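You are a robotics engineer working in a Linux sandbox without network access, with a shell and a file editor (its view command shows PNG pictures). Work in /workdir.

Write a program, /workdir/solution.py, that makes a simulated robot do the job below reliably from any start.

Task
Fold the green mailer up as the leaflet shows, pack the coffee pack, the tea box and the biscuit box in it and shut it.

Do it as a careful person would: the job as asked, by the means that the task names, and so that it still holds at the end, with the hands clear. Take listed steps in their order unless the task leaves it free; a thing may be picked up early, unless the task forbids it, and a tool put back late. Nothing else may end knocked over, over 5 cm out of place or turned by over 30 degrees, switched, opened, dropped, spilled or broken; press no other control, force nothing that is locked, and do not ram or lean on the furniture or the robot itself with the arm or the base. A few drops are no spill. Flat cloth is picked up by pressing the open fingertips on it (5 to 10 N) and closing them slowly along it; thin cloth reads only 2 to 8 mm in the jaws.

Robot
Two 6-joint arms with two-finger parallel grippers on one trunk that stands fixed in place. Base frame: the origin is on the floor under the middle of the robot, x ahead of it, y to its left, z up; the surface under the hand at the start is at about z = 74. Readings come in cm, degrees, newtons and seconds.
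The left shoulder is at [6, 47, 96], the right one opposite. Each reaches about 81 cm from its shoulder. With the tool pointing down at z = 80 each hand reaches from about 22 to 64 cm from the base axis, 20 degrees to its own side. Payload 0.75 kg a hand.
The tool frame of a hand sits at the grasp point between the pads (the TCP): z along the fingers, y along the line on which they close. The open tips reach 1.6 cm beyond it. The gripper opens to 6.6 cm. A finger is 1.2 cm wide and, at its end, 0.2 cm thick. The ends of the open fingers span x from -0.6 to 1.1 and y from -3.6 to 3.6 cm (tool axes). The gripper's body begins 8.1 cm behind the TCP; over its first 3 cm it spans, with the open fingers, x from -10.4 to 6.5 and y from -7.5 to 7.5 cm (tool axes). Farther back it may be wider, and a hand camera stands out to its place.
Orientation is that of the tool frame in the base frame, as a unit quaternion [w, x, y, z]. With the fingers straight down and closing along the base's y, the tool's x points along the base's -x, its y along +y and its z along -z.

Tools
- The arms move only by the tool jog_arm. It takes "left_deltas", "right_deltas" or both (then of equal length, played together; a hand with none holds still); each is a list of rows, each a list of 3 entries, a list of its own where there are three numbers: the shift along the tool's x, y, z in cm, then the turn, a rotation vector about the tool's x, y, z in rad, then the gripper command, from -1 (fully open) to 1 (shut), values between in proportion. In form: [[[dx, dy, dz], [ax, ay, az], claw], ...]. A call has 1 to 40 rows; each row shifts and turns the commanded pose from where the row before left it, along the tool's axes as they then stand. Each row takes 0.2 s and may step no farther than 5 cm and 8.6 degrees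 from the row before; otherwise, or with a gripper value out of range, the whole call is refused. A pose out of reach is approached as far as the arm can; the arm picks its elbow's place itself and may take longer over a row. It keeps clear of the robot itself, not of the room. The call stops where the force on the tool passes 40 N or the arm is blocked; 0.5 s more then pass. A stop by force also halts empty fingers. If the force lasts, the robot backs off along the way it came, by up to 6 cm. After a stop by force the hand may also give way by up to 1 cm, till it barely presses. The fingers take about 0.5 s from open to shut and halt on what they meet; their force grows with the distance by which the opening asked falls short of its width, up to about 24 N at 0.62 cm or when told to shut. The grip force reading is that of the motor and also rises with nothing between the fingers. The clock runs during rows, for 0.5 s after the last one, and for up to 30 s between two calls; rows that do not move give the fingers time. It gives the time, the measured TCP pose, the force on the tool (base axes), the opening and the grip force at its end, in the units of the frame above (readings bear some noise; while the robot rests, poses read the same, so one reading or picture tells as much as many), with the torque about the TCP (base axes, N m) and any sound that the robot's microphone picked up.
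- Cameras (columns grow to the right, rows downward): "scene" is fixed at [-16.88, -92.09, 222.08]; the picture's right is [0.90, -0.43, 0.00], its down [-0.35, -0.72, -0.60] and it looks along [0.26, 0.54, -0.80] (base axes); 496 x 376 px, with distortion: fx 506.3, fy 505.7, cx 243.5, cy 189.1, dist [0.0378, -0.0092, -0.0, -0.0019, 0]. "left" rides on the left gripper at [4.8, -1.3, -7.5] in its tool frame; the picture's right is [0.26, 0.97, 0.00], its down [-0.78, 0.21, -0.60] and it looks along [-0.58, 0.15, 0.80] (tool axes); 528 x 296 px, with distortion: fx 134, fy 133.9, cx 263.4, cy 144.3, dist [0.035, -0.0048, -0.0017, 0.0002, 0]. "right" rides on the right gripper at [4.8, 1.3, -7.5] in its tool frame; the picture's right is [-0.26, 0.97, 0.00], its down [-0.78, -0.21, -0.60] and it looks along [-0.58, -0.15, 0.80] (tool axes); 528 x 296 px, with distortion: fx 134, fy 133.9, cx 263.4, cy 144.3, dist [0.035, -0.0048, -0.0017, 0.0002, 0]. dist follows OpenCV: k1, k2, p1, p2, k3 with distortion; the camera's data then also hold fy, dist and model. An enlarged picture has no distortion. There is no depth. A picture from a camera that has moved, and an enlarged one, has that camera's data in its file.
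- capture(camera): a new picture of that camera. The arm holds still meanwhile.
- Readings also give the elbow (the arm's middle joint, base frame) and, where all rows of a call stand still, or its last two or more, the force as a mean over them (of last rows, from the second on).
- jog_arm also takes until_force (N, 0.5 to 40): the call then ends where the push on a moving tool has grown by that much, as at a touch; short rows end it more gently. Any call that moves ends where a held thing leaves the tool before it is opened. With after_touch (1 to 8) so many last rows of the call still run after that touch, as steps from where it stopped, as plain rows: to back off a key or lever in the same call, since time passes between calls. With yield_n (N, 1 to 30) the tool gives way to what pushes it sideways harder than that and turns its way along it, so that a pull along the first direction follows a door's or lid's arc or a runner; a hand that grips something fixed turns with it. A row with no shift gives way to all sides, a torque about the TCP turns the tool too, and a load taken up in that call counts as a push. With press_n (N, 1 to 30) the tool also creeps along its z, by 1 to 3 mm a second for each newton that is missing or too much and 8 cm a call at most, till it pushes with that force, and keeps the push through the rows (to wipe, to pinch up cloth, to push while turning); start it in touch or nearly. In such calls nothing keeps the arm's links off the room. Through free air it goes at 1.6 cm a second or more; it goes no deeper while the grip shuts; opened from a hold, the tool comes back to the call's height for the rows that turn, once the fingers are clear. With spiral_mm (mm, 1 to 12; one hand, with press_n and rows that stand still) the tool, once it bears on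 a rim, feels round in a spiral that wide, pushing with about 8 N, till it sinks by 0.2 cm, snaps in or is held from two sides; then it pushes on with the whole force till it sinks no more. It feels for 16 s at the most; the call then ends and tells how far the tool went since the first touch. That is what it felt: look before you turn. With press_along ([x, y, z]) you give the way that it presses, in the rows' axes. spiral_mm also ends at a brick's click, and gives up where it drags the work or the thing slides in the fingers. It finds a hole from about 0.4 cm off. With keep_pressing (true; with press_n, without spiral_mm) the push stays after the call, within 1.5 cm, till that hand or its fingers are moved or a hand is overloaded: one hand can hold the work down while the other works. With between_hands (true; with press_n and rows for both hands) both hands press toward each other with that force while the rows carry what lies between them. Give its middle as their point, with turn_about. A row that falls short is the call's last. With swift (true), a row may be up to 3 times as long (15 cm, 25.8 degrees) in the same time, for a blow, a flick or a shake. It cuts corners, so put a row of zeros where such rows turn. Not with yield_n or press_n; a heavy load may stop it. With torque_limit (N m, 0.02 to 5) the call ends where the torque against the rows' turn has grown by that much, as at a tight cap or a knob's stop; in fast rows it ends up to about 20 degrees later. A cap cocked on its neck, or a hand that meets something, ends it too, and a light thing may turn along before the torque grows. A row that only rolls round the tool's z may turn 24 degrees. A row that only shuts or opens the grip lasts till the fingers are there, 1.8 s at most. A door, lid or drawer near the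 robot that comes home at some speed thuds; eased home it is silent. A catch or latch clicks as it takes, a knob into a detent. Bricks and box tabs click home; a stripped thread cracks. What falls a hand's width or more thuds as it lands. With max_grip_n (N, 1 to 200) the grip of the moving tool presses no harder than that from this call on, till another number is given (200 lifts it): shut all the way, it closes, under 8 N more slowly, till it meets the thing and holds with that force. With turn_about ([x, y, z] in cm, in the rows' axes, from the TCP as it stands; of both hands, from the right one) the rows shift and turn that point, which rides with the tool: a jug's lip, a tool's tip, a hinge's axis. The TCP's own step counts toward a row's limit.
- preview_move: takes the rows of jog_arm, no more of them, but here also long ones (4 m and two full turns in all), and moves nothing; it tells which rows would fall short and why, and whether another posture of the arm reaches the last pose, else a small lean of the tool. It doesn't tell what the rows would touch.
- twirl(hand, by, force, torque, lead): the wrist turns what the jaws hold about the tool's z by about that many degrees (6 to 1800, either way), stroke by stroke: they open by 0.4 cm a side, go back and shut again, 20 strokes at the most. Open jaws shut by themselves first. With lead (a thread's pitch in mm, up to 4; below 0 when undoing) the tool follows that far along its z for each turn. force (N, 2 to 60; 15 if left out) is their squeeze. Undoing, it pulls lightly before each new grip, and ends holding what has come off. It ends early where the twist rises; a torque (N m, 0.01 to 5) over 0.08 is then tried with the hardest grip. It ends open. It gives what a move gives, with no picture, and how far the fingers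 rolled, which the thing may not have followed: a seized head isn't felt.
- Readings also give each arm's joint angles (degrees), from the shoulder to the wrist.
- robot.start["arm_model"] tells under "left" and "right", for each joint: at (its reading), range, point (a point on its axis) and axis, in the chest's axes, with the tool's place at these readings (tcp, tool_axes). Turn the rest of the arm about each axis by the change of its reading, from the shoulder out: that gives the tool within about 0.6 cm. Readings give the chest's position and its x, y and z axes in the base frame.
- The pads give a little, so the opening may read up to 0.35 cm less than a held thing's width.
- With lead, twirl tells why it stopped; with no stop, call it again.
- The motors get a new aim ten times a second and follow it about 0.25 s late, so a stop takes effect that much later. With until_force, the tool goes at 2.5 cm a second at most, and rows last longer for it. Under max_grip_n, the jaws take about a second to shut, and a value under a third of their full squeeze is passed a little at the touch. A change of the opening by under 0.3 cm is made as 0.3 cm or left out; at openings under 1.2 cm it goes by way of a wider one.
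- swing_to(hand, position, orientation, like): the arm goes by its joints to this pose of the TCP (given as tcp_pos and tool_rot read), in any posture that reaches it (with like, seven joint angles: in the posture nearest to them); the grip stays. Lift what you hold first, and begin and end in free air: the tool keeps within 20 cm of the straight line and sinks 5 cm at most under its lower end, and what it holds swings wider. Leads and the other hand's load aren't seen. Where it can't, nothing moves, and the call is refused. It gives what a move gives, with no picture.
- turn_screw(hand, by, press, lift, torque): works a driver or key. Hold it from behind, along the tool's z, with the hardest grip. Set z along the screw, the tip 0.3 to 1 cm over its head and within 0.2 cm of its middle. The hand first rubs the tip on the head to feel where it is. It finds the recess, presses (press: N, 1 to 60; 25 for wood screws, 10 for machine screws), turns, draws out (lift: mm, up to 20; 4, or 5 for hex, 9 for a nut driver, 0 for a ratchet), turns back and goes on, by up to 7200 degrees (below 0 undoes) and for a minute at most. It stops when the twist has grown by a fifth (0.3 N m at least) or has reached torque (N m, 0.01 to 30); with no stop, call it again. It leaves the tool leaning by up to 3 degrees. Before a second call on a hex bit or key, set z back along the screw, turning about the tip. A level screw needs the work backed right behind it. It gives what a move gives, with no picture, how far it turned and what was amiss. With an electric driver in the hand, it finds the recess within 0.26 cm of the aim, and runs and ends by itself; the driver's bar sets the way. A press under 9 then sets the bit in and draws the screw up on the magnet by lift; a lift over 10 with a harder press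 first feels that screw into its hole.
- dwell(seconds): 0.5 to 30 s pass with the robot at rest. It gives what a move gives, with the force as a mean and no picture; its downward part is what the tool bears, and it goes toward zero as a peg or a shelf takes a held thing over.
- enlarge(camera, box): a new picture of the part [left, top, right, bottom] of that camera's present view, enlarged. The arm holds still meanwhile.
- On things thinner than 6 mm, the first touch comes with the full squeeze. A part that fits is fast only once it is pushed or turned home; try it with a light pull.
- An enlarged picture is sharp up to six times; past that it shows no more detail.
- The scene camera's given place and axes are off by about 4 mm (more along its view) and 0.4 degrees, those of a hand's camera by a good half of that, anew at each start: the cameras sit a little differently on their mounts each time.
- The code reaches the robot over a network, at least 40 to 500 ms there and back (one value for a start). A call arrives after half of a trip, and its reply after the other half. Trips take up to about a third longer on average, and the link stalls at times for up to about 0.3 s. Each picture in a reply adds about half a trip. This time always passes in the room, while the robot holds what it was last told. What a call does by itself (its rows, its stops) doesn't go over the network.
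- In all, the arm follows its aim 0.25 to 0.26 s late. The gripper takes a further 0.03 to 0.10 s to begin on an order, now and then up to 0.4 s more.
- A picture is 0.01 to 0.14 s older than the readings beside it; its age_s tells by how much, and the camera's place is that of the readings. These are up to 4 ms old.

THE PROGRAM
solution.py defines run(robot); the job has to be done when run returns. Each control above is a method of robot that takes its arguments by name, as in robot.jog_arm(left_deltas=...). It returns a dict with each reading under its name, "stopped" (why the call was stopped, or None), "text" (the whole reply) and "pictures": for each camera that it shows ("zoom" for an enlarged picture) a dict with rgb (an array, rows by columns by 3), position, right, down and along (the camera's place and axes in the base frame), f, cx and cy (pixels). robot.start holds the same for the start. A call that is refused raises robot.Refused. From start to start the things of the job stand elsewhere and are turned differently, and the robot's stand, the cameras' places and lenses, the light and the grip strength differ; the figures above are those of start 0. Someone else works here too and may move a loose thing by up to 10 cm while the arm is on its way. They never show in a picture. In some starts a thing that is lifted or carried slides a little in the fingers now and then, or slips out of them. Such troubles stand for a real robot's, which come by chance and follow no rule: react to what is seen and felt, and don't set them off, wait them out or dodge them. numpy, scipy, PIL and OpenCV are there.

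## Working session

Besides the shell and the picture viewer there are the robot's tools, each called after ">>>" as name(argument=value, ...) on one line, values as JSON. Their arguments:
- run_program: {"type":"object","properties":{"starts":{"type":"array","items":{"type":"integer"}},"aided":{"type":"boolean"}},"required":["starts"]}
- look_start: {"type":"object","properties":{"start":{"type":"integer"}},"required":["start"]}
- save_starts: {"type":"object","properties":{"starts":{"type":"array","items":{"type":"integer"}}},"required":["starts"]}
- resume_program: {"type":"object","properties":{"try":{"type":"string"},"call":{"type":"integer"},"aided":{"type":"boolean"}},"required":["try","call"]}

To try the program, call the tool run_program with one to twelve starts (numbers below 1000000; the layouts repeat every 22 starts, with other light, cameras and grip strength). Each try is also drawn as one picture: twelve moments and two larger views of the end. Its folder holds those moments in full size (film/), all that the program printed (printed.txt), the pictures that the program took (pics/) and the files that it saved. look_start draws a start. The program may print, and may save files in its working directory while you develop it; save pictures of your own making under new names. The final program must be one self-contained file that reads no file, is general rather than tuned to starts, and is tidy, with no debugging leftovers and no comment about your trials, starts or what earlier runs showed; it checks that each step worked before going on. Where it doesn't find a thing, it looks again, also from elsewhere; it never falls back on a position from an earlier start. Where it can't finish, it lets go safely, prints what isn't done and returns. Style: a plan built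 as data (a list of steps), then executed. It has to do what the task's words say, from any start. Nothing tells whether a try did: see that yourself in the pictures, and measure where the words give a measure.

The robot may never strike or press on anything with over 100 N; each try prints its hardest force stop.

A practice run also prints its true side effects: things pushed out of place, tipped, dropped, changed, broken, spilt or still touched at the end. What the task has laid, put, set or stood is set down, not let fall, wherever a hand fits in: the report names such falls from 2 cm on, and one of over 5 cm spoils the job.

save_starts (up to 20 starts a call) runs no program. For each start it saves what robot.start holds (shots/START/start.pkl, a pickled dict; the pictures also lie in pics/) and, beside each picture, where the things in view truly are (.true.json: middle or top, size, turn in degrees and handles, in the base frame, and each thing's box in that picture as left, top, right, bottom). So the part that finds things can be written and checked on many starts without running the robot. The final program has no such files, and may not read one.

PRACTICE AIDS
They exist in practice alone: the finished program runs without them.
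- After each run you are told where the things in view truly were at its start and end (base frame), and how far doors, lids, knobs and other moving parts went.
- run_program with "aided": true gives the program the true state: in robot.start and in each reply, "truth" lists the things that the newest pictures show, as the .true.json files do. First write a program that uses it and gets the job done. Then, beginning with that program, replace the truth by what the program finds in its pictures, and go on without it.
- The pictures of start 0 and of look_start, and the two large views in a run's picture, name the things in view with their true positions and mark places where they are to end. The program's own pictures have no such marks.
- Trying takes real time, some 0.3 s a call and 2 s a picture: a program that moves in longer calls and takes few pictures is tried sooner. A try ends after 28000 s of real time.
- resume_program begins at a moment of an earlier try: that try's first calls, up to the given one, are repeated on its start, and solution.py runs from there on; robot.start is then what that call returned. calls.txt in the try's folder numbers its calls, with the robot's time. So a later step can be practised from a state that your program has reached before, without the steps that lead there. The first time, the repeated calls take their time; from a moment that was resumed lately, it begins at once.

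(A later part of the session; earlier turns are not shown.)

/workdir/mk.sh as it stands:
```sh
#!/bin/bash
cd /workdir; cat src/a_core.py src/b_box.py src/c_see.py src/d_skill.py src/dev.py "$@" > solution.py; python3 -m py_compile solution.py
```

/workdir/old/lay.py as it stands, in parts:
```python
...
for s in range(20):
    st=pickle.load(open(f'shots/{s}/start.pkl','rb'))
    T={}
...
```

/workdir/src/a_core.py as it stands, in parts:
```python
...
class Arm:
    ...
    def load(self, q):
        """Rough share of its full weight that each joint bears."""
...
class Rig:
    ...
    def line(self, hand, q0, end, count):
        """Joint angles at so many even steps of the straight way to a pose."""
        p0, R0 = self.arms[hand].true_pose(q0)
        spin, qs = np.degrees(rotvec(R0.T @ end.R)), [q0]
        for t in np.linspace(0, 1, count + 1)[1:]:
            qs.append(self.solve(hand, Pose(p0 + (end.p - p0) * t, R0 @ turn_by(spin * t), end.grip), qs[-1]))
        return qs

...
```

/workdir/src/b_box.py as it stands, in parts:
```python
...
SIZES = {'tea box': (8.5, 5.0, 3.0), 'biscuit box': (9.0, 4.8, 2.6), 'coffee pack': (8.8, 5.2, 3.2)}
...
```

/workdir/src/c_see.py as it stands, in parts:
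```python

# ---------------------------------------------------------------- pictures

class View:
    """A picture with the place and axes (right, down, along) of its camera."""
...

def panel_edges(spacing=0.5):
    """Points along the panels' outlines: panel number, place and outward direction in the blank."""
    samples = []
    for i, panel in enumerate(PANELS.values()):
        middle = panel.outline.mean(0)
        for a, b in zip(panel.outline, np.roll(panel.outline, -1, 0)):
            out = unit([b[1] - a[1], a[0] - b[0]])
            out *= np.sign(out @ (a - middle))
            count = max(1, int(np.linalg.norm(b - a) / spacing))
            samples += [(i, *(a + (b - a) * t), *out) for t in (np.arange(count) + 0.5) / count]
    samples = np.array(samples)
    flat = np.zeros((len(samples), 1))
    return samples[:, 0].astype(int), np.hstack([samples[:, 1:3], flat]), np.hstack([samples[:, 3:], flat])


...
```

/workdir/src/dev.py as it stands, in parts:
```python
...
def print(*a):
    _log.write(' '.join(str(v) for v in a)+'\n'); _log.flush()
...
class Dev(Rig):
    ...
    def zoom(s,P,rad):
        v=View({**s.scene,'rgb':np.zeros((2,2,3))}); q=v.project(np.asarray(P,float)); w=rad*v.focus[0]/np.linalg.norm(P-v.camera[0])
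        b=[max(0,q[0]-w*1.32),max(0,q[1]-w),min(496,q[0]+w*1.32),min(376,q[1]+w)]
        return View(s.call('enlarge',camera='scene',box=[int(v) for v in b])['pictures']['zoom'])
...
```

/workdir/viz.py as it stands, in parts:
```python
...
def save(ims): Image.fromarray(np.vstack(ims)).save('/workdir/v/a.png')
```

```bash
cd /workdir && for r in 012 046 0{48..57}; do f=runs/${r}_start5/solution.py; echo "## $r"; awk '/^def main/{buf=""; on=1} on{buf=buf"\n"$0} END{print buf}' $f | grep -v '^$' | grep -v '^def main' | cut -c1-200 | tail -n 9; done; cat runs/012_start5/log.txt | tail -32 | cut -c1-200; tail -3 runs/012_start5/calls.txt; tail -2 runs/057_start5/calls.txt
```

```text
## 012
    for w in (2,0.3,0,-0.3):
        x.move(P(m,w),step=1.5,rest=1)
        for h in HANDS: x.st(m,h)
    for f in (0.25,0.5,0.75,1):
        c=Mailer(*(m.place*(1-f)+f*vec(30,-4,0)))
        x.move(P(c,-0.3),step=0.5,rest=1)
        for h in HANDS: x.st(c,h)
    x.move(P(c,10)); x.cap(); x.angles()
    x.mark('drag',m=c.place)
## 046
    unclamp(x,m,o); x.move({o:parked(o)},by_joints=True); look(x,'free',EARS); m=m.but(x.folds())
    h,o,s='right','left',-1
    m=clamp(x,m,o); m=carry(x,m,o,(42,-2,-12*s))
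    x.move({h:m.pose((-3,s*19,16),mirrored(h,lean(90,15,-90)))},by_joints=True)
    m=x.see(m,[h])
    sweep(x,m,h); x.mark('swept',m=m.place)
    roll(x,m,h,u=-2); seat(x,m,h); x.move({h:parked(h)},by_joints=True)
    m=carry(x,m,o,(42,-2,0)); unclamp(x,m,o); x.move({o:parked(o)},by_joints=True); look(x,'free',EARS)
    x.mark('tray',m=m.place); x.zoom(m.point(0,0,8),20)
## 048
    shove(x,m,'right','tea box',3.4,6.1); x.move({'right':parked('right')},by_joints=True)
    pack(x,m,'left','coffee pack',-.1,1.5); item(x,m,'left','tea box'); item(x,m,'left','biscuit box')
    x.move({'left':parked('left')},by_joints=True); x.zoom(m.point(0,0,8),20)
    m=m.but(x.folds()); x.mark('packed',m=m.place)
    flapfold(x,m); x.move({'left':parked('left')},by_joints=True); x.zoom(m.point(0,0,8),20)
    m=m.but(x.folds()); x.mark('flap',m=m.place)
    wings(x,m); x.zoom(m.point(0,0,8),20)
    m=m.but(x.folds()); x.mark('wings',m=m.place)
    tuck(x,m); x.move({h:parked(h) for h in HANDS},by_joints=True); x.zoom(m.point(0,0,8),20); look(x,'end',CL)
## 049
    clamp(x,m,'right',4.3)
    flapfold(x,m,top=120); m=m.but(x.folds()); wing(x,m,'left'); x.move({'left':parked('left')},by_joints=True)
    unclamp(x,m,'right',4.3,90); x.move({'right':parked('right')},by_joints=True)
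    clamp(x,m,'left',4.3); m=m.but(x.folds()); wing(x,m,'right'); unclamp(x,m,'left',4.3,90)
    x.move({h:parked(h) for h in HANDS},by_joints=True); x.zoom(m.point(0,0,8),20)
    m=m.but(x.folds()); x.mark('creased',m=m.place)
    wings(x,m); x.zoom(m.point(0,0,8),20)
    m=m.but(x.folds()); x.mark('wings',m=m.place); assert m.folds['lid']>15
    tuck(x,m); x.move({h:parked(h) for h in HANDS},by_joints=True); x.zoom(m.point(0,0,8),20); look(x,'end',CL)
## 050
    clamp(x,m,'right',4.3)
    flapfold(x,m,top=120); m=m.but(x.folds())
    unclamp(x,m,'right',4.3,90); x.move({h:parked(h) for h in HANDS},by_joints=True); x.mark('flap',m=m.place)
    crease(x,m)
    x.move({h:parked(h) for h in HANDS},by_joints=True); x.zoom(m.point(0,0,8),20)
    m=m.but(x.folds()); x.mark('creased',m=m.place); assert min(m.folds['left wing'],m.folds['right wing'])>45
    wings(x,m); x.zoom(m.point(0,0,8),20)
    m=m.but(x.folds()); x.mark('wings',m=m.place); assert m.folds['lid']>15
    tuck(x,m); x.move({h:parked(h) for h in HANDS},by_joints=True); x.zoom(m.point(0,0,8),20); look(x,'end',CL)
## 051
    m=Mailer(*x.load('/workdir/runs/050_start5/state_flap.pkl')['m']); m=m.but(x.folds())
    crease(x,m)
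    x.move({h:parked(h) for h in HANDS},by_joints=True); x.zoom(m.point(0,0,8),20); look(x,'creased',CL)
    m=x.true_box(); x.mark('creased',m=m.place); assert min(m.folds['left wing'],m.folds['right wing'])>45
    wings(x,m); x.zoom(m.point(0,0,8),20)
    m=x.true_box(); x.mark('wings',m=m.place); assert m.folds['lid']>25
    tuck(x,m); x.move({h:parked(h) for h in HANDS},by_joints=True); x.zoom(m.point(0,0,8),20); look(x,'end',CL)
## 052
    m=Mailer(*x.load('/workdir/runs/050_start5/state_flap.pkl')['m']); m=m.but(x.folds())
    m=close(x,m,50)
    x.move({h:parked(h) for h in HANDS},by_joints=True); x.zoom(m.point(0,0,8),20); look(x,'closed',CL)
    m=x.true_box(); x.mark('wings',m=m.place)
## 053
    m=Mailer(*x.load('/workdir/runs/050_start5/state_flap.pkl')['m']); m=m.but(x.folds())
    m=close(x,m)
    x.move({h:parked(h) for h in HANDS},by_joints=True); x.zoom(m.point(0,0,8),20); look(x,'closed',CL)
    m=x.true_box(); x.mark('wings',m=m.place)
## 054
    m=Mailer(*x.load('/workdir/runs/053_start5/state_wings.pkl')['m']); m=m.but(x.folds())
    m=squeeze(x,m,(37,-3,-8)); print(m.place,x.true_box().place); x.mark('near',m=m.place)
    tuck(x,m.but(x.folds()))
    x.move({h:parked(h) for h in HANDS},by_joints=True); x.zoom(m.point(0,0,8),16); look(x,'closed',CL)
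## 055
    m=Mailer(*x.load('/workdir/runs/048_start5/state_packed.pkl')['m']); x.n=345; x.cap(); m=x.true_box(); print(m.place,m.folds['lid'])
    m=close(x,m); m=m.but(x.folds()); x.mark('wings',m=m.place); assert m.folds['lid']>30
    m=flapgrip(x,m); print(m.place,x.true_box().place); x.move({h:parked(h) for h in HANDS},by_joints=True); x.mark('near',m=m.place); assert x.true_box().place[0]<42
    tuck(x,m.but(x.folds()))
    x.move({h:parked(h) for h in HANDS},by_joints=True); x.zoom(m.point(0,0,8),16); look(x,'closed',CL)
## 056
    m=Mailer(*x.load('/workdir/runs/053_start5/state_wings.pkl')['m']); m=m.but(x.folds())
    m=hook(x,m,(37,-3,-5)); print(m.place,x.true_box().place); m=x.true_box(); x.move({h:parked(h) for h in HANDS},by_joints=True); x.mark('near',m=m.place); assert m.place[0]<41
    tuck(x,m)
    x.move({h:parked(h) for h in HANDS},by_joints=True); x.zoom(m.point(0,0,8),16); look(x,'closed',CL)
## 057
    m=Mailer(*x.load('/workdir/runs/053_start5/state_wings.pkl')['m']); m=m.but(x.folds())
    m=hook(x,m,(37,-3,-5)); print(m.place,x.true_box().place); m=x.true_box(); x.move({h:parked(h) for h in HANDS},by_joints=True); x.mark('near',m=m.place); assert m.place[0]<41
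    tuck(x,m)
    x.move({h:parked(h) for h in HANDS},by_joints=True); x.zoom(m.point(0,0,8),16); look(x,'closed',CL)
right [ 0.   0.2 -0.1  0.3  0.2  0. ] [-0.06  0.04 -0.15] [43.82 -7.54 90.8 ]
right [-0.3 -0.1  0.2  0.6 -0.2 -0.6] [ 0.07 -0.16 -0.06] [34.9  -5.89 88.61]
[29.16  5.09  9.35] [(140, 0.23), (114, 0.28), (61, 0.27), (134, 0.23), (84, 0.49), (131, 0.44), (129, 0.37), (94, 0.32), (104, 0.24), (143, 0.33), (163, 0.38), (152, 0.31), (157, 0.45), (92, 0.26), (
[-0.01  0.21 -0.06  1.12 -1.63 -2.03 -0.19 -0.07  0.03 -0.18 -0.05  0.16 -0.21  0.01  0.14  0.05 -0.25]
[[ 0.08  0.41  0.03  0.   -0.01  0.07]
 [ 0.    1.58  0.12 -0.72  0.43  0.  ]
 [-0.19 -0.61 -0.46 -0.22 -0.19 -0.3 ]
 [ 0.   -0.71 -0.07  0.06 -0.05  0.  ]]
[ 0.59  0.56 -0.35 -3.33  0.62  1.47 -0.3  -0.43 -0.04  0.19 -0.05  0.08  0.03  0.02 -0.18 -0.03  0.24]
[[ 0.07  0.2   0.11 -0.07 -0.06  0.05]
 [ 0.    1.77  0.17 -0.59  0.4   0.  ]
 [-0.12 -0.52 -0.44 -0.19 -0.25 -0.24]
 [ 0.   -0.72  0.08  0.37  0.1   0.  ]]
MARK cal call 42
 #44 l tip=[0.02 8.16 1.94] goal=[-0.  8.  2.] F=[ 0. -1.  3.] w=0.0
 #44 r tip=[-0.08 -8.11  1.86] goal=[-0. -8.  2.] F=[-1. -1.  2.] w=0.0
 #45 l tip=[0.09 7.92 0.47] goal=[-0.   8.   0.3] F=[-4.  6.  9.] w=0.0
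 #45 r tip=[-0.14 -8.05  0.49] goal=[-0.  -8.   0.3] F=[-3. -3.  6.] w=0.0
 #46 l tip=[0.13 7.78 0.48] goal=[0. 8. 0.] F=[-5. 11. 15.] w=0.0
 #46 r tip=[ 0.07 -7.93  0.47] goal=[-0. -8.  0.] F=[-7. -8. 12.] w=0.0
 #47 l tip=[0.16 7.71 0.41] goal=[-0.   8.  -0.3] F=[-6. 15. 22.] w=0.0
 #47 r tip=[ 0.13 -7.86  0.41] goal=[ 0.  -8.  -0.3] F=[-8. -9. 12.] w=0.0
 #48 l tip=[0.56 7.75 0.44] goal=[-0.   8.  -0.3] F=[-3. 12. 17.] w=0.0
 #48 r tip=[ 0.39 -7.71  0.52] goal=[ 0.  -8.  -0.3] F=[5. 5. 0.] w=0.0
 #49 l tip=[0.47 7.83 0.43] goal=[-0.   8.  -0.3] F=[-2. 13. 16.] w=0.0
 #49 r tip=[ 0.36 -7.7   0.52] goal=[ 0.  -8.  -0.3] F=[5. 4. 0.] w=0.0
 #50 l tip=[0.48 7.81 0.42] goal=[-0.   8.  -0.3] F=[-5. 11. 13.] w=0.0
 #50 r tip=[ 0.45 -7.63  0.53] goal=[-0.  -8.  -0.3] F=[5. 4. 1.] w=0.0
 #51 l tip=[0.44 7.9  0.39] goal=[-0.   8.  -0.3] F=[-5. 10. 12.] w=0.0
 #51 r tip=[ 0.44 -7.48  0.49] goal=[ 0.  -8.  -0.3] F=[3. 5. 2.] w=0.0
      M=[30.5, -2.2, 74.2] yaw=6.0 tilt=0
MARK drag call 53
51 108.4 s jog_arm
52 109.9 s jog_arm
53 110.0 s capture
422 980.1 s enlarge
423 980.2 s capture
```

```bash
cd /workdir && cat > t2.py <<'E'
import json,glob,numpy as np
from PIL import Image
rows={n:[] for n in ('coffee pack','tea box','biscuit box')}
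for s in range(20):
    for n in rows:
        tile=Image.new('RGB',(72,144))
        k=0
        for cam in ('scene','left' if n!='biscuit box' else 'right'):
            f=f'shots/{s}/pics/000_{cam}'
            for t in json.load(open(f+'.true.json')):
                if t['name']==n and 'box' in t:
                    l,tp,r,b=t['box']; c=((l+r)/2,(tp+b)/2); w=max(r-l,b-tp)/2+6
                    tile.paste(Image.open(f+'.png').convert('RGB').crop((c[0]-w,c[1]-w,c[0]+w,c[1]+w)).resize((72,72),Image.LANCZOS),(0,72*k))
            k+=1
        rows[n].append(np.array(tile))
Image.fromarray(np.vstack([np.hstack(r) for r in rows.values()])).save('v/a.png')
E
python3 t2.py; ls runs/047_start5/pics | head -12; ls runs/047_start5 | head -30
```

```text
328_scene.json
328_scene.png
333_right.json
333_right.png
335_right.json
335_right.png
337_right.json
337_right.png
348_left.json
348_left.png
350_scene.json
350_scene.png
calls.txt
film
film.png
log.txt
pics
printed.txt
rec.pkl
see_294.pkl
solution.pyTraceback (most recent call last):
  File "/workdir/t2.py", line 11, in <module>
    if t['name']==n and 'box' in t:
       ~^^^^^^^^
TypeError: string indices must be integers, not 'str'
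```

View /workdir/v/a.png

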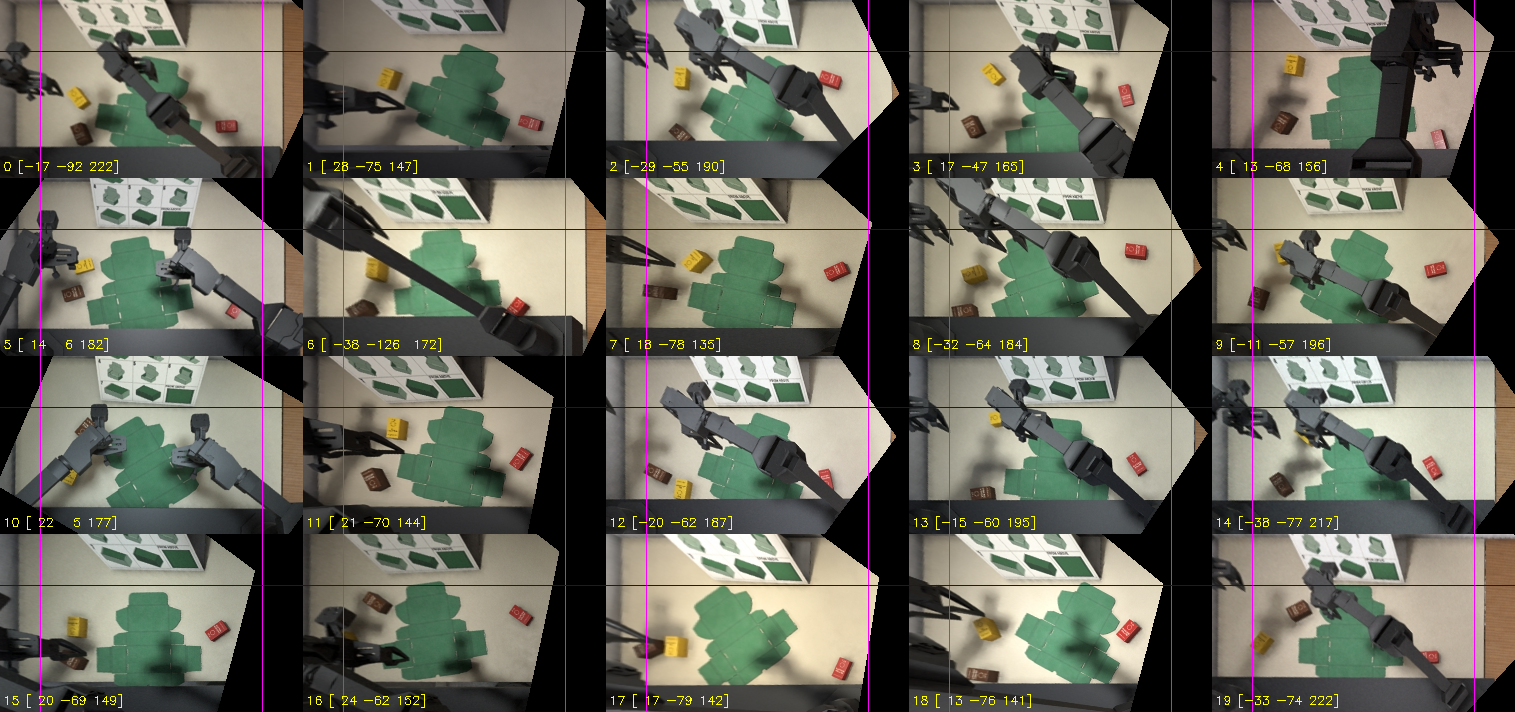

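```bash
cd /workdir && sed -i "s/for t in json.load(open(f+'.true.json')):/for t in json.load(open(f+'.true.json'))['things']:/" t2.py && python3 t2.py; python3 - <<'E'
import json,glob
for s in range(20):
    T={}
    for f in glob.glob(f'/workdir/shots/{s}/pics/*.true.json'):
        for t in json.load(open(f))['things']: T[t['name']]=t
    m=T['green mailer']
    print(s,m['centre'][:2],m['yaw']+90,m['size'],[(n[:3],T[n]['centre'],T[n]['size'],T[n]['yaw'],T[n]['tilt']) for n in ('coffee pack','tea box','biscuit box') if n in T])
E
```

```text
0 [29.9, 0.9] -10.0 [20.6, 12.3, 0.3] [('cof', [25.1, 29.6, 75.6], [5.2, 8.8, 3.2], 113.0, 0), ('tea', [41.2, 30.8, 75.5], [5.0, 8.5, 3.0], 127.0, 0), ('bis', [28.6, -34.8, 75.3], [4.8, 9.0, 2.6], 3.0, 0)]
1 [34.7, -2.2] -21.0 [20.6, 12.3, 0.3] [('cof', [42.4, 42.9, 75.6], [5.2, 8.8, 3.2], -16.0, 0), ('tea', [48.9, 25.9, 75.5], [5.0, 8.5, 3.0], -111.0, 0), ('bis', [29.5, -35.9, 75.3], [4.8, 9.0, 2.6], 163.0, 0)]
2 [29.8, 2.7] -28.0 [20.6, 12.3, 0.3] [('cof', [23.4, 33.0, 75.6], [5.2, 8.8, 3.2], 137.0, 0), ('tea', [48.6, 33.1, 75.5], [5.0, 8.5, 3.0], -95.0, 0), ('bis', [48.1, -32.5, 75.3], [4.8, 9.0, 2.6], 161.0, 0)]
3 [23.7, 0.2] 5.0 [20.6, 12.3, 0.3] [('cof', [29.1, 36.5, 75.6], [5.2, 8.8, 3.2], -63.0, 0), ('tea', [52.2, 27.9, 75.5], [5.0, 8.5, 3.0], -49.0, 0), ('bis', [42.7, -30.3, 75.3], [4.8, 9.0, 2.6], 104.0, 0)]
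4 [29.8, 0.0] 5.0 [20.6, 12.3, 0.3] [('cof', [29.4, 33.6, 75.6], [5.2, 8.8, 3.2], -122.0, 0), ('tea', [55.0, 29.3, 75.5], [5.0, 8.5, 3.0], -99.0, 0), ('bis', [21.9, -35.0, 75.3], [4.8, 9.0, 2.6], 107.0, 0)]
5 [28.8, 5.4] 10.0 [20.6, 12.3, 0.3] [('cof', [33.4, 35.1, 75.6], [5.2, 8.8, 3.2], -163.0, 0), ('tea', [45.6, 30.5, 75.5], [5.0, 8.5, 3.0], -164.0, 0), ('bis', [27.5, -37.1, 75.3], [4.8, 9.0, 2.6], -123.0, 0)]
6 [32.0, 2.1] 5.0 [20.6, 12.3, 0.3] [('cof', [24.9, 37.5, 75.6], [5.2, 8.8, 3.2], 31.0, 0), ('tea', [43.1, 31.2, 75.5], [5.0, 8.5, 3.0], -96.0, 0), ('bis', [25.5, -30.2, 75.3], [4.8, 9.0, 2.6], 51.0, 0)]
7 [28.0, 6.8] -12.0 [20.6, 12.3, 0.3] [('cof', [33.1, 40.1, 75.6], [5.2, 8.8, 3.2], 173.0, 0), ('tea', [46.6, 24.3, 75.5], [5.0, 8.5, 3.0], -134.0, 0), ('bis', [42.5, -36.4, 75.3], [4.8, 9.0, 2.6], -155.0, 0)]
8 [30.4, 6.4] 19.0 [20.6, 12.3, 0.3] [('cof', [23.3, 40.5, 75.6], [5.2, 8.8, 3.2], 10.0, 0), ('tea', [40.0, 36.5, 75.5], [5.0, 8.5, 3.0], -162.0, 0), ('bis', [50.7, -34.4, 75.3], [4.8, 9.0, 2.6], 173.0, 0)]
9 [32.1, 9.2] -27.0 [20.6, 12.3, 0.3] [('cof', [30.6, 45.2, 75.6], [5.2, 8.8, 3.2], 71.0, 0), ('tea', [50.5, 34.3, 75.5], [5.0, 8.5, 3.0], -74.0, 0), ('bis', [43.6, -33.0, 75.3], [4.8, 9.0, 2.6], 13.0, 0)]
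10 [29.0, -3.1] 32.0 [20.6, 12.3, 0.3] [('cof', [51.9, 28.5, 75.6], [5.2, 8.8, 3.2], -131.0, 0), ('tea', [31.9, 34.9, 75.5], [5.0, 8.5, 3.0], 66.0, 0), ('bis', [34.1, -31.9, 75.3], [4.8, 9.0, 2.6], 34.0, 0)]
11 [31.4, 1.1] -12.0 [20.6, 12.3, 0.3] [('cof', [29.2, 32.3, 75.6], [5.2, 8.8, 3.2], -63.0, 0), ('tea', [51.2, 23.2, 75.5], [5.0, 8.5, 3.0], 84.0, 0), ('bis', [38.4, -30.5, 75.3], [4.8, 9.0, 2.6], -126.0, 0)]
12 [29.2, 3.6] -20.0 [20.6, 12.3, 0.3] [('cof', [31.8, 43.9, 75.6], [5.2, 8.8, 3.2], 153.0, 0), ('tea', [24.5, 32.8, 75.5], [5.0, 8.5, 3.0], -99.0, 0), ('bis', [28.6, -31.0, 75.3], [4.8, 9.0, 2.6], -78.0, 0)]
13 [26.7, 2.2] -6.0 [20.6, 12.3, 0.3] [('cof', [22.6, 34.0, 75.6], [5.2, 8.8, 3.2], -172.0, 0), ('tea', [56.1, 26.0, 75.5], [5.0, 8.5, 3.0], -170.0, 0), ('bis', [35.8, -34.2, 75.3], [4.8, 9.0, 2.6], 124.0, 0)]
14 [23.4, 2.0] 3.0 [20.6, 12.3, 0.3] [('cof', [27.8, 34.9, 75.6], [5.2, 8.8, 3.2], -55.0, 0), ('tea', [50.0, 24.1, 75.5], [5.0, 8.5, 3.0], -42.0, 0), ('bis', [35.2, -31.9, 75.3], [4.8, 9.0, 2.6], -60.0, 0)]
15 [29.6, 1.2] 1.0 [20.6, 12.3, 0.3] [('cof', [29.1, 33.3, 75.6], [5.2, 8.8, 3.2], 150.0, 0), ('tea', [43.7, 31.6, 75.5], [5.0, 8.5, 3.0], -93.0, 0), ('bis', [41.7, -30.3, 75.3], [4.8, 9.0, 2.6], -145.0, 0)]
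16 [34.0, 9.1] 8.0 [20.6, 12.3, 0.3] [('cof', [54.4, 32.6, 75.6], [5.2, 8.8, 3.2], -35.0, 0), ('tea', [37.3, 47.6, 75.5], [5.0, 8.5, 3.0], -147.0, 0), ('bis', [49.1, -30.5, 75.3], [4.8, 9.0, 2.6], 145.0, 0)]
17 [33.9, 3.7] 36.0 [20.6, 12.3, 0.3] [('cof', [33.8, 44.2, 75.6], [5.2, 8.8, 3.2], 26.0, 0), ('tea', [34.6, 33.2, 75.5], [5.0, 8.5, 3.0], -93.0, 0), ('bis', [24.6, -39.2, 75.3], [4.8, 9.0, 2.6], 66.0, 0)]
18 [33.8, -3.8] -28.0 [20.6, 12.3, 0.3] [('cof', [21.8, 31.3, 75.6], [5.2, 8.8, 3.2], -8.0, 0), ('tea', [41.9, 29.5, 75.5], [5.0, 8.5, 3.0], 116.0, 0), ('bis', [41.2, -31.8, 75.3], [4.8, 9.0, 2.6], 48.0, 0)]
19 [32.6, 5.3] -1.0 [20.6, 12.3, 0.3] [('cof', [50.0, 27.7, 75.6], [5.2, 8.8, 3.2], 28.0, 0), ('tea', [35.7, 44.2, 75.5], [5.0, 8.5, 3.0], -127.0, 0), ('bis', [29.7, -29.8, 75.3], [4.8, 9.0, 2.6], 4.0, 0)]
```

View /workdir/v/a.png

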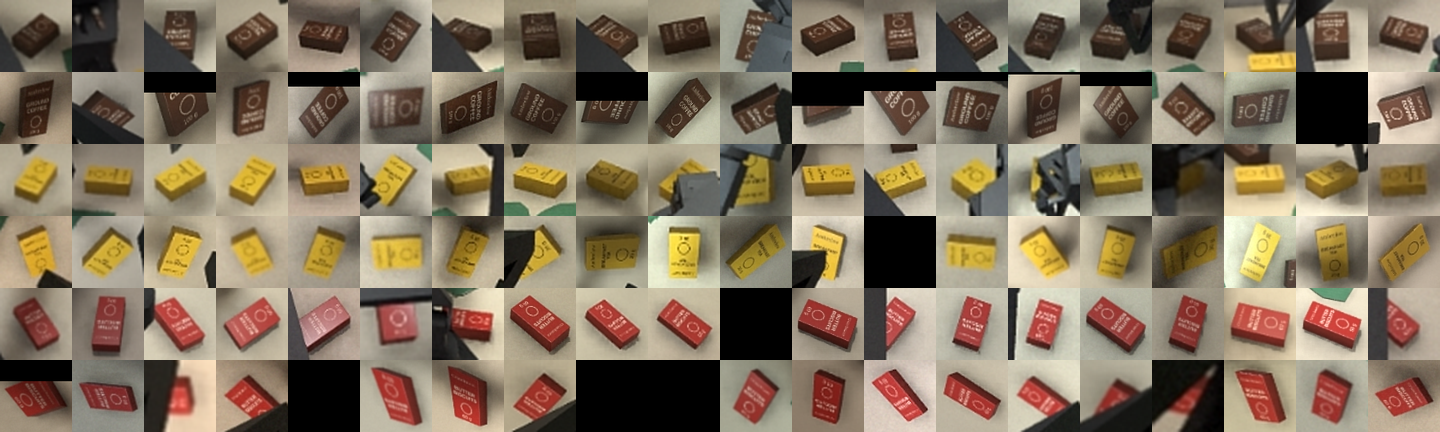

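```bash
cd /workdir && cat > t3.py <<'E'
import json,glob,pickle,numpy as np,cv2
exec(open('src/a_core.py').read()); exec(open('src/b_box.py').read())
src=open('src/c_see.py').read(); exec(src[:src.index('def panel_edges')])
from PIL import Image
def table_colour(rgb):
    p=rgb[::4,::4].reshape(-1,3); p=p[(p[:,2]>0.55*p[:,0])&(p[:,0]>p[:,2])&(p[:,0]>0.93*p[:,1])&(p[:,1]>60)&(p.max(1)<252)]
    return np.median(p/p[:,1:2],0)*np.percentile(p[:,1],70)
S={n:[] for n in list(SIZES)+['green','all']}
for s in range(20):
    st=pickle.load(open(f'shots/{s}/start.pkl','rb'))
    for cam,p in st['pictures'].items():
        v=View(p); T=table_colour(v.rgb); n=(v.rgb+2)/(T+2)
        if s%4==0: print(s,cam,T.round(),(T/T[1]).round(2))
        for t in json.load(open(f'shots/{s}/pics/000_{cam}.true.json'))['things']:
            if t['name'] in SIZES:
                l,tp,r,b=t['box']; w,h=(r-l)//4,(b-tp)//4
                S[t['name']].append(n[max(0,tp+h):b-h,max(0,l+w):r-w].reshape(-1,3)[::3])
        if cam!='scene': S['all'].append(n[::6,::6].reshape(-1,3))
im=np.full((700,1400,3),255,np.uint8)
for n,c in (('all',(170,170,170)),('coffee pack',(90,50,20)),('tea box',(200,170,0)),('biscuit box',(255,0,0))):
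    p=np.vstack(S[n]); a,b,l=np.log(p[:,0]/p[:,1]),np.log(p[:,2]/p[:,1]),np.log(p[:,1])
    for x,y,o in ((a,b,0),(a,l/2+.5,700)):
        i,j=(350-y*200).astype(int).clip(0,699),(250+x*200).astype(int).clip(0,699)+o; im[i,j]=c
for o in (0,700):
    for k in np.arange(-1,2.1,.5): cv2.line(im,(int(250+k*200)+o,0),(int(250+k*200)+o,699),(0,0,255) if k else (0,200,0)); cv2.line(im,(o,int(350+(k-.5)*200)),(o+699,int(350+(k-.5)*200)),(0,0,255) if k!=.5 else (0,200,0))
Image.fromarray(im).save('v/a.png')
E
python3 t3.py
```

```text
0 scene [161. 149. 135.] [1.08 1.   0.91]
0 right [169. 154. 132.] [1.1  1.   0.86]Traceback (most recent call last):
  File "/workdir/t3.py", line 16, in <module>
    l,tp,r,b=t['box']; w,h=(r-l)//4,(b-tp)//4
             ~^^^^^^^
KeyError: 'box'
```

View /workdir/v/a.png

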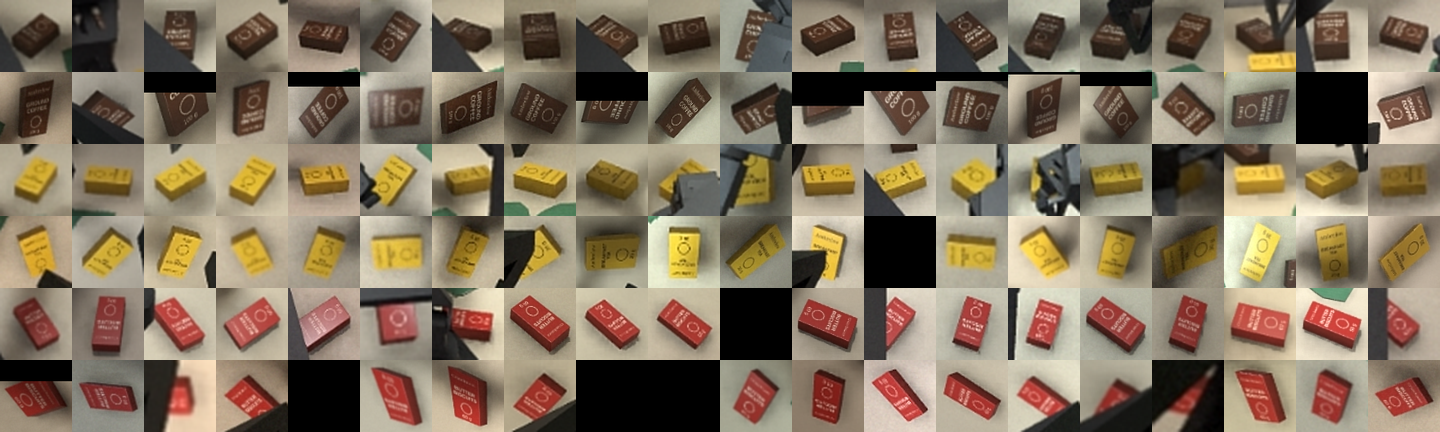

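```bash
cd /workdir && sed -i "s/if t\['name'\] in SIZES:/if t['name'] in SIZES and 'box' in t:/" t3.py && python3 t3.py
```

```text
0 scene [161. 149. 135.] [1.08 1.   0.91]
0 right [169. 154. 132.] [1.1  1.   0.86]
0 left [171. 151. 131.] [1.13 1.   0.87]
4 scene [174. 159. 155.] [1.09 1.   0.98]
4 right [170. 157. 140.] [1.09 1.   0.89]
4 left [146. 139. 128.] [1.05 1.   0.92]
8 scene [181. 179. 169.] [1.01 1.   0.94]
8 right [199. 191. 165.] [1.04 1.   0.86]
8 left [161. 163. 152.] [0.99 1.   0.94]
12 scene [207. 201. 197.] [1.03 1.   0.98]
12 right [224. 211. 197.] [1.06 1.   0.94]
12 left [179. 175. 172.] [1.02 1.   0.98]
16 scene [151. 145. 131.] [1.04 1.   0.9 ]
16 right [176. 161. 138.] [1.09 1.   0.86]
16 left [150. 144. 135.] [1.04 1.   0.94]
```

View /workdir/v/a.png

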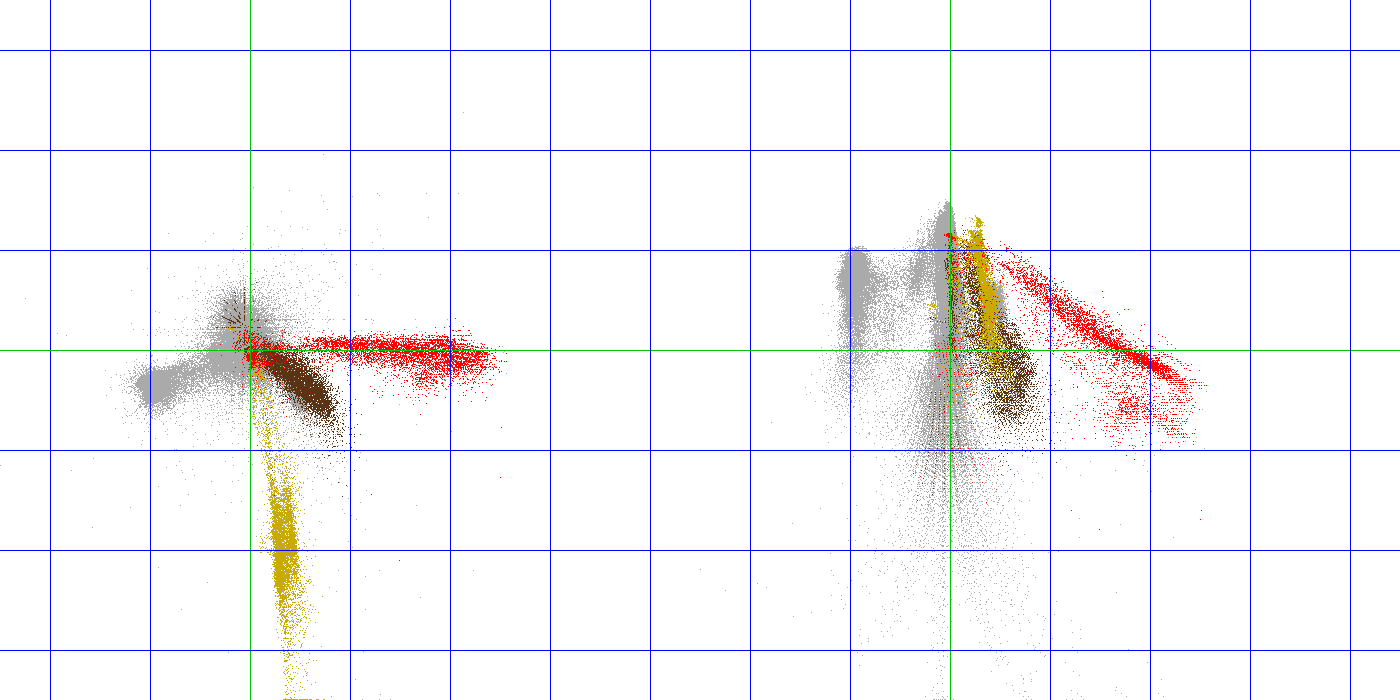

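```bash
cd /workdir && for r in 045 046 047; do echo "## $r"; grep -v ' tip=' runs/${r}_start5/log.txt | sed "s/'//g" | cut -c1-150 | head -24; done; python3 -c "
from PIL import Image; import glob
f=sorted(glob.glob('runs/057_start5/pics/*zoom.png'))[-1]; print(Image.open(f).size); print(open(f[:-3]+'json').read()[:600]); print(open('start0/pics/000_scene.json').read()[:500])"
```

```text
## 045
8.6 gap 1.82 25.6 #204 t=471 {LOW: 89.6, LWT: 75.2, LIW: 95.3, LFE: 89.6, LBE: 89.5, FW: 89.7, BW: 85.8, LID: (-0.7)} [41.9, -2.1, 74.1] -13.0 0
shut gap 0.84 30.4 #206 t=473 {LOW: 89.9, LWT: 71.2, LIW: 108.9, LFE: 89.6, LBE: 89.6, FW: 88.1, BW: 86.0, LID: (-0.7)} [41.9, -2.0, 74.2] -12.0 0
  TEXT 208 [heard: click, click]
down gap 0.91 8.1 #209 t=477 {LOW: 89.7, LWT: 81.6, LIW: 98.8, LFE: 89.5, LBE: 89.5, FW: 88.7, BW: 87.6, LID: (-0.7)} [41.8, -1.9, 74.2] -12.0 0
up gap 3.0 0.0 #212 t=482 {LOW: 89.6, LWT: 81.4, LIW: 97.8, LFE: 89.5, LBE: 89.5, FW: 88.8, BW: 88.2, LID: (-0.7)} [41.7, -1.7, 74.1] -11.0 0
seat 10 #216 t=489 {LOW: 90.4, LWT: 86.2, LIW: 93.1, LFE: 90.0, LBE: 90.0, FW: 89.1, BW: 88.2, LID: (-0.5)} [41.7, -1.8, 74.1] -11.0 0
seat 25 #218 t=491 {LOW: 90.4, LWT: 90.4, LIW: 90.0, LFE: 90.0, LBE: 90.0, FW: 89.1, BW: 88.2, LID: (-0.5)} [41.7, -1.8, 74.1] -11.0 0
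seated #220 t=494 {LOW: 89.6, LWT: 89.5, LIW: 89.8, LFE: 89.5, LBE: 89.5, FW: 89.5, BW: (88.2), LID: -0.5} [41.7, -1.8, 74.1] -11.0 0
MARK left call 220
free #225 t=507 {LBE: (89.5), RBE: (83.8), LFE: (89.5), RFE: (94.1), FW: (89.5), BW: (88.2), LID: (-0.5)} [41.7, -1.8, 74.1] -11.0 0
    r  M=[41.7, -1.6] 12 LFE=90 FW=90 LIW=90 LWT=90 LOW=90 LBE=90 BW=88
    place [41.92 -1.9  11.73]
bite #237 t=531 {ROW: 13.6, RWT: 11.1, RIW: 10.3, RFE: 94.1, RBE: 83.8, FW: 89.8, BW: (88.4), LID: (-0.4)} [41.7, -1.5, 74.1] 13.0 0
up #239 t=535 {ROW: 90.5, RWT: 7.8, RIW: -1.2, RFE: 94.1, RBE: 91.2, FW: 91.2, BW: (88.4), LID: (-0.4)} [41.8, -1.4, 74.4] 13.0 2
  STOP 240 stopped in row 9 (right hand): the force on the tool passed its limit at 40 N (the reading
.py", line 694, in run
    try: main(Dev(robot))
         ~~~~^^^^^^^^^^^^
  File "solution.py", line 918, in main
    sweep(x,m,h); x.mark(swept,m=m.place)
    ~~~~~^^^^^^^
  File "solution.py", line 844, in sweep
    x.move({h:[P(*p) for p in [(6.2,8.8,-2.5),(5.2,6.4,-2.5),(5.5,5.0,-2.5)]]},step=1.2,rest=1); look(x,over,C,h)
    ~~~~~~^^^^^^^^^^^^^^^^^^^^^^^^^^^^^^^^^^^^^^^^^^^^^^^^^^^^^^^^^^^^^^^^^^^^^^^^^^^^^^^^^^^^^
## 046
back #223 t=505 {LID: -53.2, BW: 84.3, FLAP: -0.4} [41.7, -1.8, 74.1] -11.0 0
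free #230 t=529 {LBE: (89.5), RBE: (83.8), LFE: (89.5), RFE: (94.1), FW: (89.5), BW: (87.8), LID: (-30.6)} [41.7, -1.8, 74.1] -11.0 0
    r  M=[41.6, -1.3] 12 FW=90 LFE=90 LIW=90 LWT=89 LOW=90 LBE=90 BW=88
    place [42.28 -1.61 10.08]
bite #242 t=554 {ROW: 13.2, RWT: 11.0, RIW: 10.2, RFE: 94.1, RBE: 83.8, FW: 89.8, BW: 88.0, LID: (-30.2)} [41.6, -1.3, 74.1] 12.0 0
up #244 t=558 {ROW: 90.4, RWT: 19.6, RIW: 5.2, RFE: 94.1, RBE: 90.0, FW: 89.9, BW: (88.0), LID: (-30.2)} [41.6, -1.3, 74.1] 12.0 0
over #246 t=560 {ROW: 90.4, RWT: 98.7, RIW: 10.5, RFE: 94.1, RBE: 90.0, FW: 89.9, BW: 88.0, LID: -30.1} [41.6, -1.2, 74.1] 12.0 0
rest #249 t=570 {ROW: 51.0, RWT: 57.6, RIW: 1.8, RFE: 92.6, RBE: (85.4), FW: 89.9, BW: 88.0, LID: (-30.1)} [41.6, -1.3, 74.1] 12.0 0
MARK swept call 249
8.6 gap 2.13 15.2 #252 t=580 {ROW: 89.0, RWT: 90.0, RIW: 74.0, RFE: 89.5, RBE: 89.5, FW: 89.9, BW: 88.1, LID: (-30.1)} [41.7, -1.2, 74.1] 13.0 0
shut gap 0.87 15.2 #254 t=582 {ROW: 90.0, RWT: 70.8, RIW: 109.3, RFE: 89.6, RBE: 89.6, FW: 89.9, BW: 88.1, LID: (-30.1)} [41.7, -1.2, 74.2] 13.0 0
  TEXT 256 [heard: click, click]
down gap 0.87 16.2 #257 t=586 {ROW: 89.7, RWT: 80.5, RIW: 99.8, RFE: 89.6, RBE: 89.6, FW: 89.9, BW: 88.7, LID: (-30.1)} [41.6, -1.3, 74.1] 12.0 0
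  STOP 258 stopped in row 1 (right hand): the force on the tool passed its limit at 40 N (the reading
up gap 3.04 0.1 #260 t=590 {ROW: 89.6, RWT: 80.7, RIW: 98.6, RFE: 89.5, RBE: 89.5, FW: 89.7, BW: 89.2, LID: (-30.1)} [41.6, -1.4, 74.2] 12.0 0
seat 10 #264 t=597 {ROW: 89.6, RWT: 80.7, RIW: 98.5, RFE: 89.6, RBE: 89.5, FW: 89.8, BW: 89.2, LID: (-30.1)} [41.6, -1.4, 74.2] 12.0 0
seat 25 #266 t=599 {ROW: 89.6, RWT: 80.7, RIW: 98.5, RFE: 89.6, RBE: 89.5, FW: 89.8, BW: 89.2, LID: (-30.1)} [41.5, -1.4, 74.2] 12.0 0
seated #268 t=602 {ROW: 89.6, RWT: 80.7, RIW: 98.5, RFE: 89.6, RBE: 89.5, FW: 89.8, BW: 89.3, LID: (-30.1)} [41.5, -1.4, 74.2] 12.0 0
free #275 t=617 {LBE: (89.5), RBE: (89.5), LFE: (89.5), RFE: (89.6), FW: (89.8), BW: (89.3), LID: (-28.9)} [41.9, -1.6, 74.1] 0.0 0
MARK tray call 275
## 047
seat 10 #280 t=625 {ROW: 90.4, RWT: 86.2, RIW: 93.1, RFE: (90.0), RBE: (90.0), FW: 89.8, BW: 89.3, LID: -28.9} [41.9, -1.6, 74.1] 0.0 0
seat 25 #282 t=627 {ROW: 90.3, RWT: 91.2, RIW: 89.2, RFE: (90.0), RBE: (90.0), FW: 89.8, BW: 89.3, LID: -28.9} [41.9, -1.6, 74.1] 0.0 0
seated #284 t=630 {ROW: 89.6, RWT: 90.1, RIW: 89.2, RFE: (90.0), RBE: (90.0), FW: 89.8, BW: 89.3, LID: -28.9} [41.9, -1.6, 74.1] 0.0 0
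    l  M=[40.0, 0.5] 0 LID=-28 BW=89 RWT=90 RIW=89
    place [40.14  0.29 -0.09]
biscuit box True [-0.34 -3.39  1.6 ] -87.90571559257482 0 [40.0, 0.5, 74.1] 0.0
biscuit box,3.5,6.2); x.move({right:parked(right)},by_joints=True)
                                              ~~~~~^^^^^^^^^^^^^^^^^^^^^^^^^^^^^^^^^^^
  File "solution.py", line 949, in shove
    x.move({h:P(v0-1,13)},by_joints=True); x.move({h:[P(v0-1,1.4),P(v0,1.4)]},step=2); x.move({h:P(v1,1.4)},step=.5,rest=1); x.st(m,h)
    ~~~~~~^^^^^^^^^^^^^^^^^^^^^^^^^^^^^^^
  File "solution.py", line 261, in move
    poses = [self.arms[h].read_pose(q) for q in leg(12)]
                                                ~~~^^^^
  File "solution.py", line 289, in <lambda>
    return lambda count: list(np.linspace(q0, solve(end.p, end.R, None), count + 1))
                                              ~~~~~^^^^^^^^^^^^^^^^^^^^
  File "solution.py", line 278, in solve
    raise Trouble(fthe {hand} hand cannot reach {np.round(p)})
<run_path>.Trouble: the right hand cannot reach [40.  1. 89.]

(496, 375)
{"position": [13.91, 6.15, 182.23], "right": [-0.6427, -0.7661, 0.0], "down": [-0.7618, 0.6392, -0.1055], "along": [0.0808, -0.0678, -0.9944], "f": 1219.1, "cx": 349.8, "cy": 349.8, "age_s": 0.09}
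{"position": [-16.88, -92.09, 222.08], "right": [0.9016, -0.4326, 0.0], "down": [-0.3475, -0.7243, -0.5955], "along": [0.2576, 0.5369, -0.8033], "f": 506.3, "cx": 243.5, "cy": 189.1, "fy": 505.7, "dist": [0.0378, -0.0092, -0.0, -0.0019, 0], "model": "radial", "age_s": 0.063}
```

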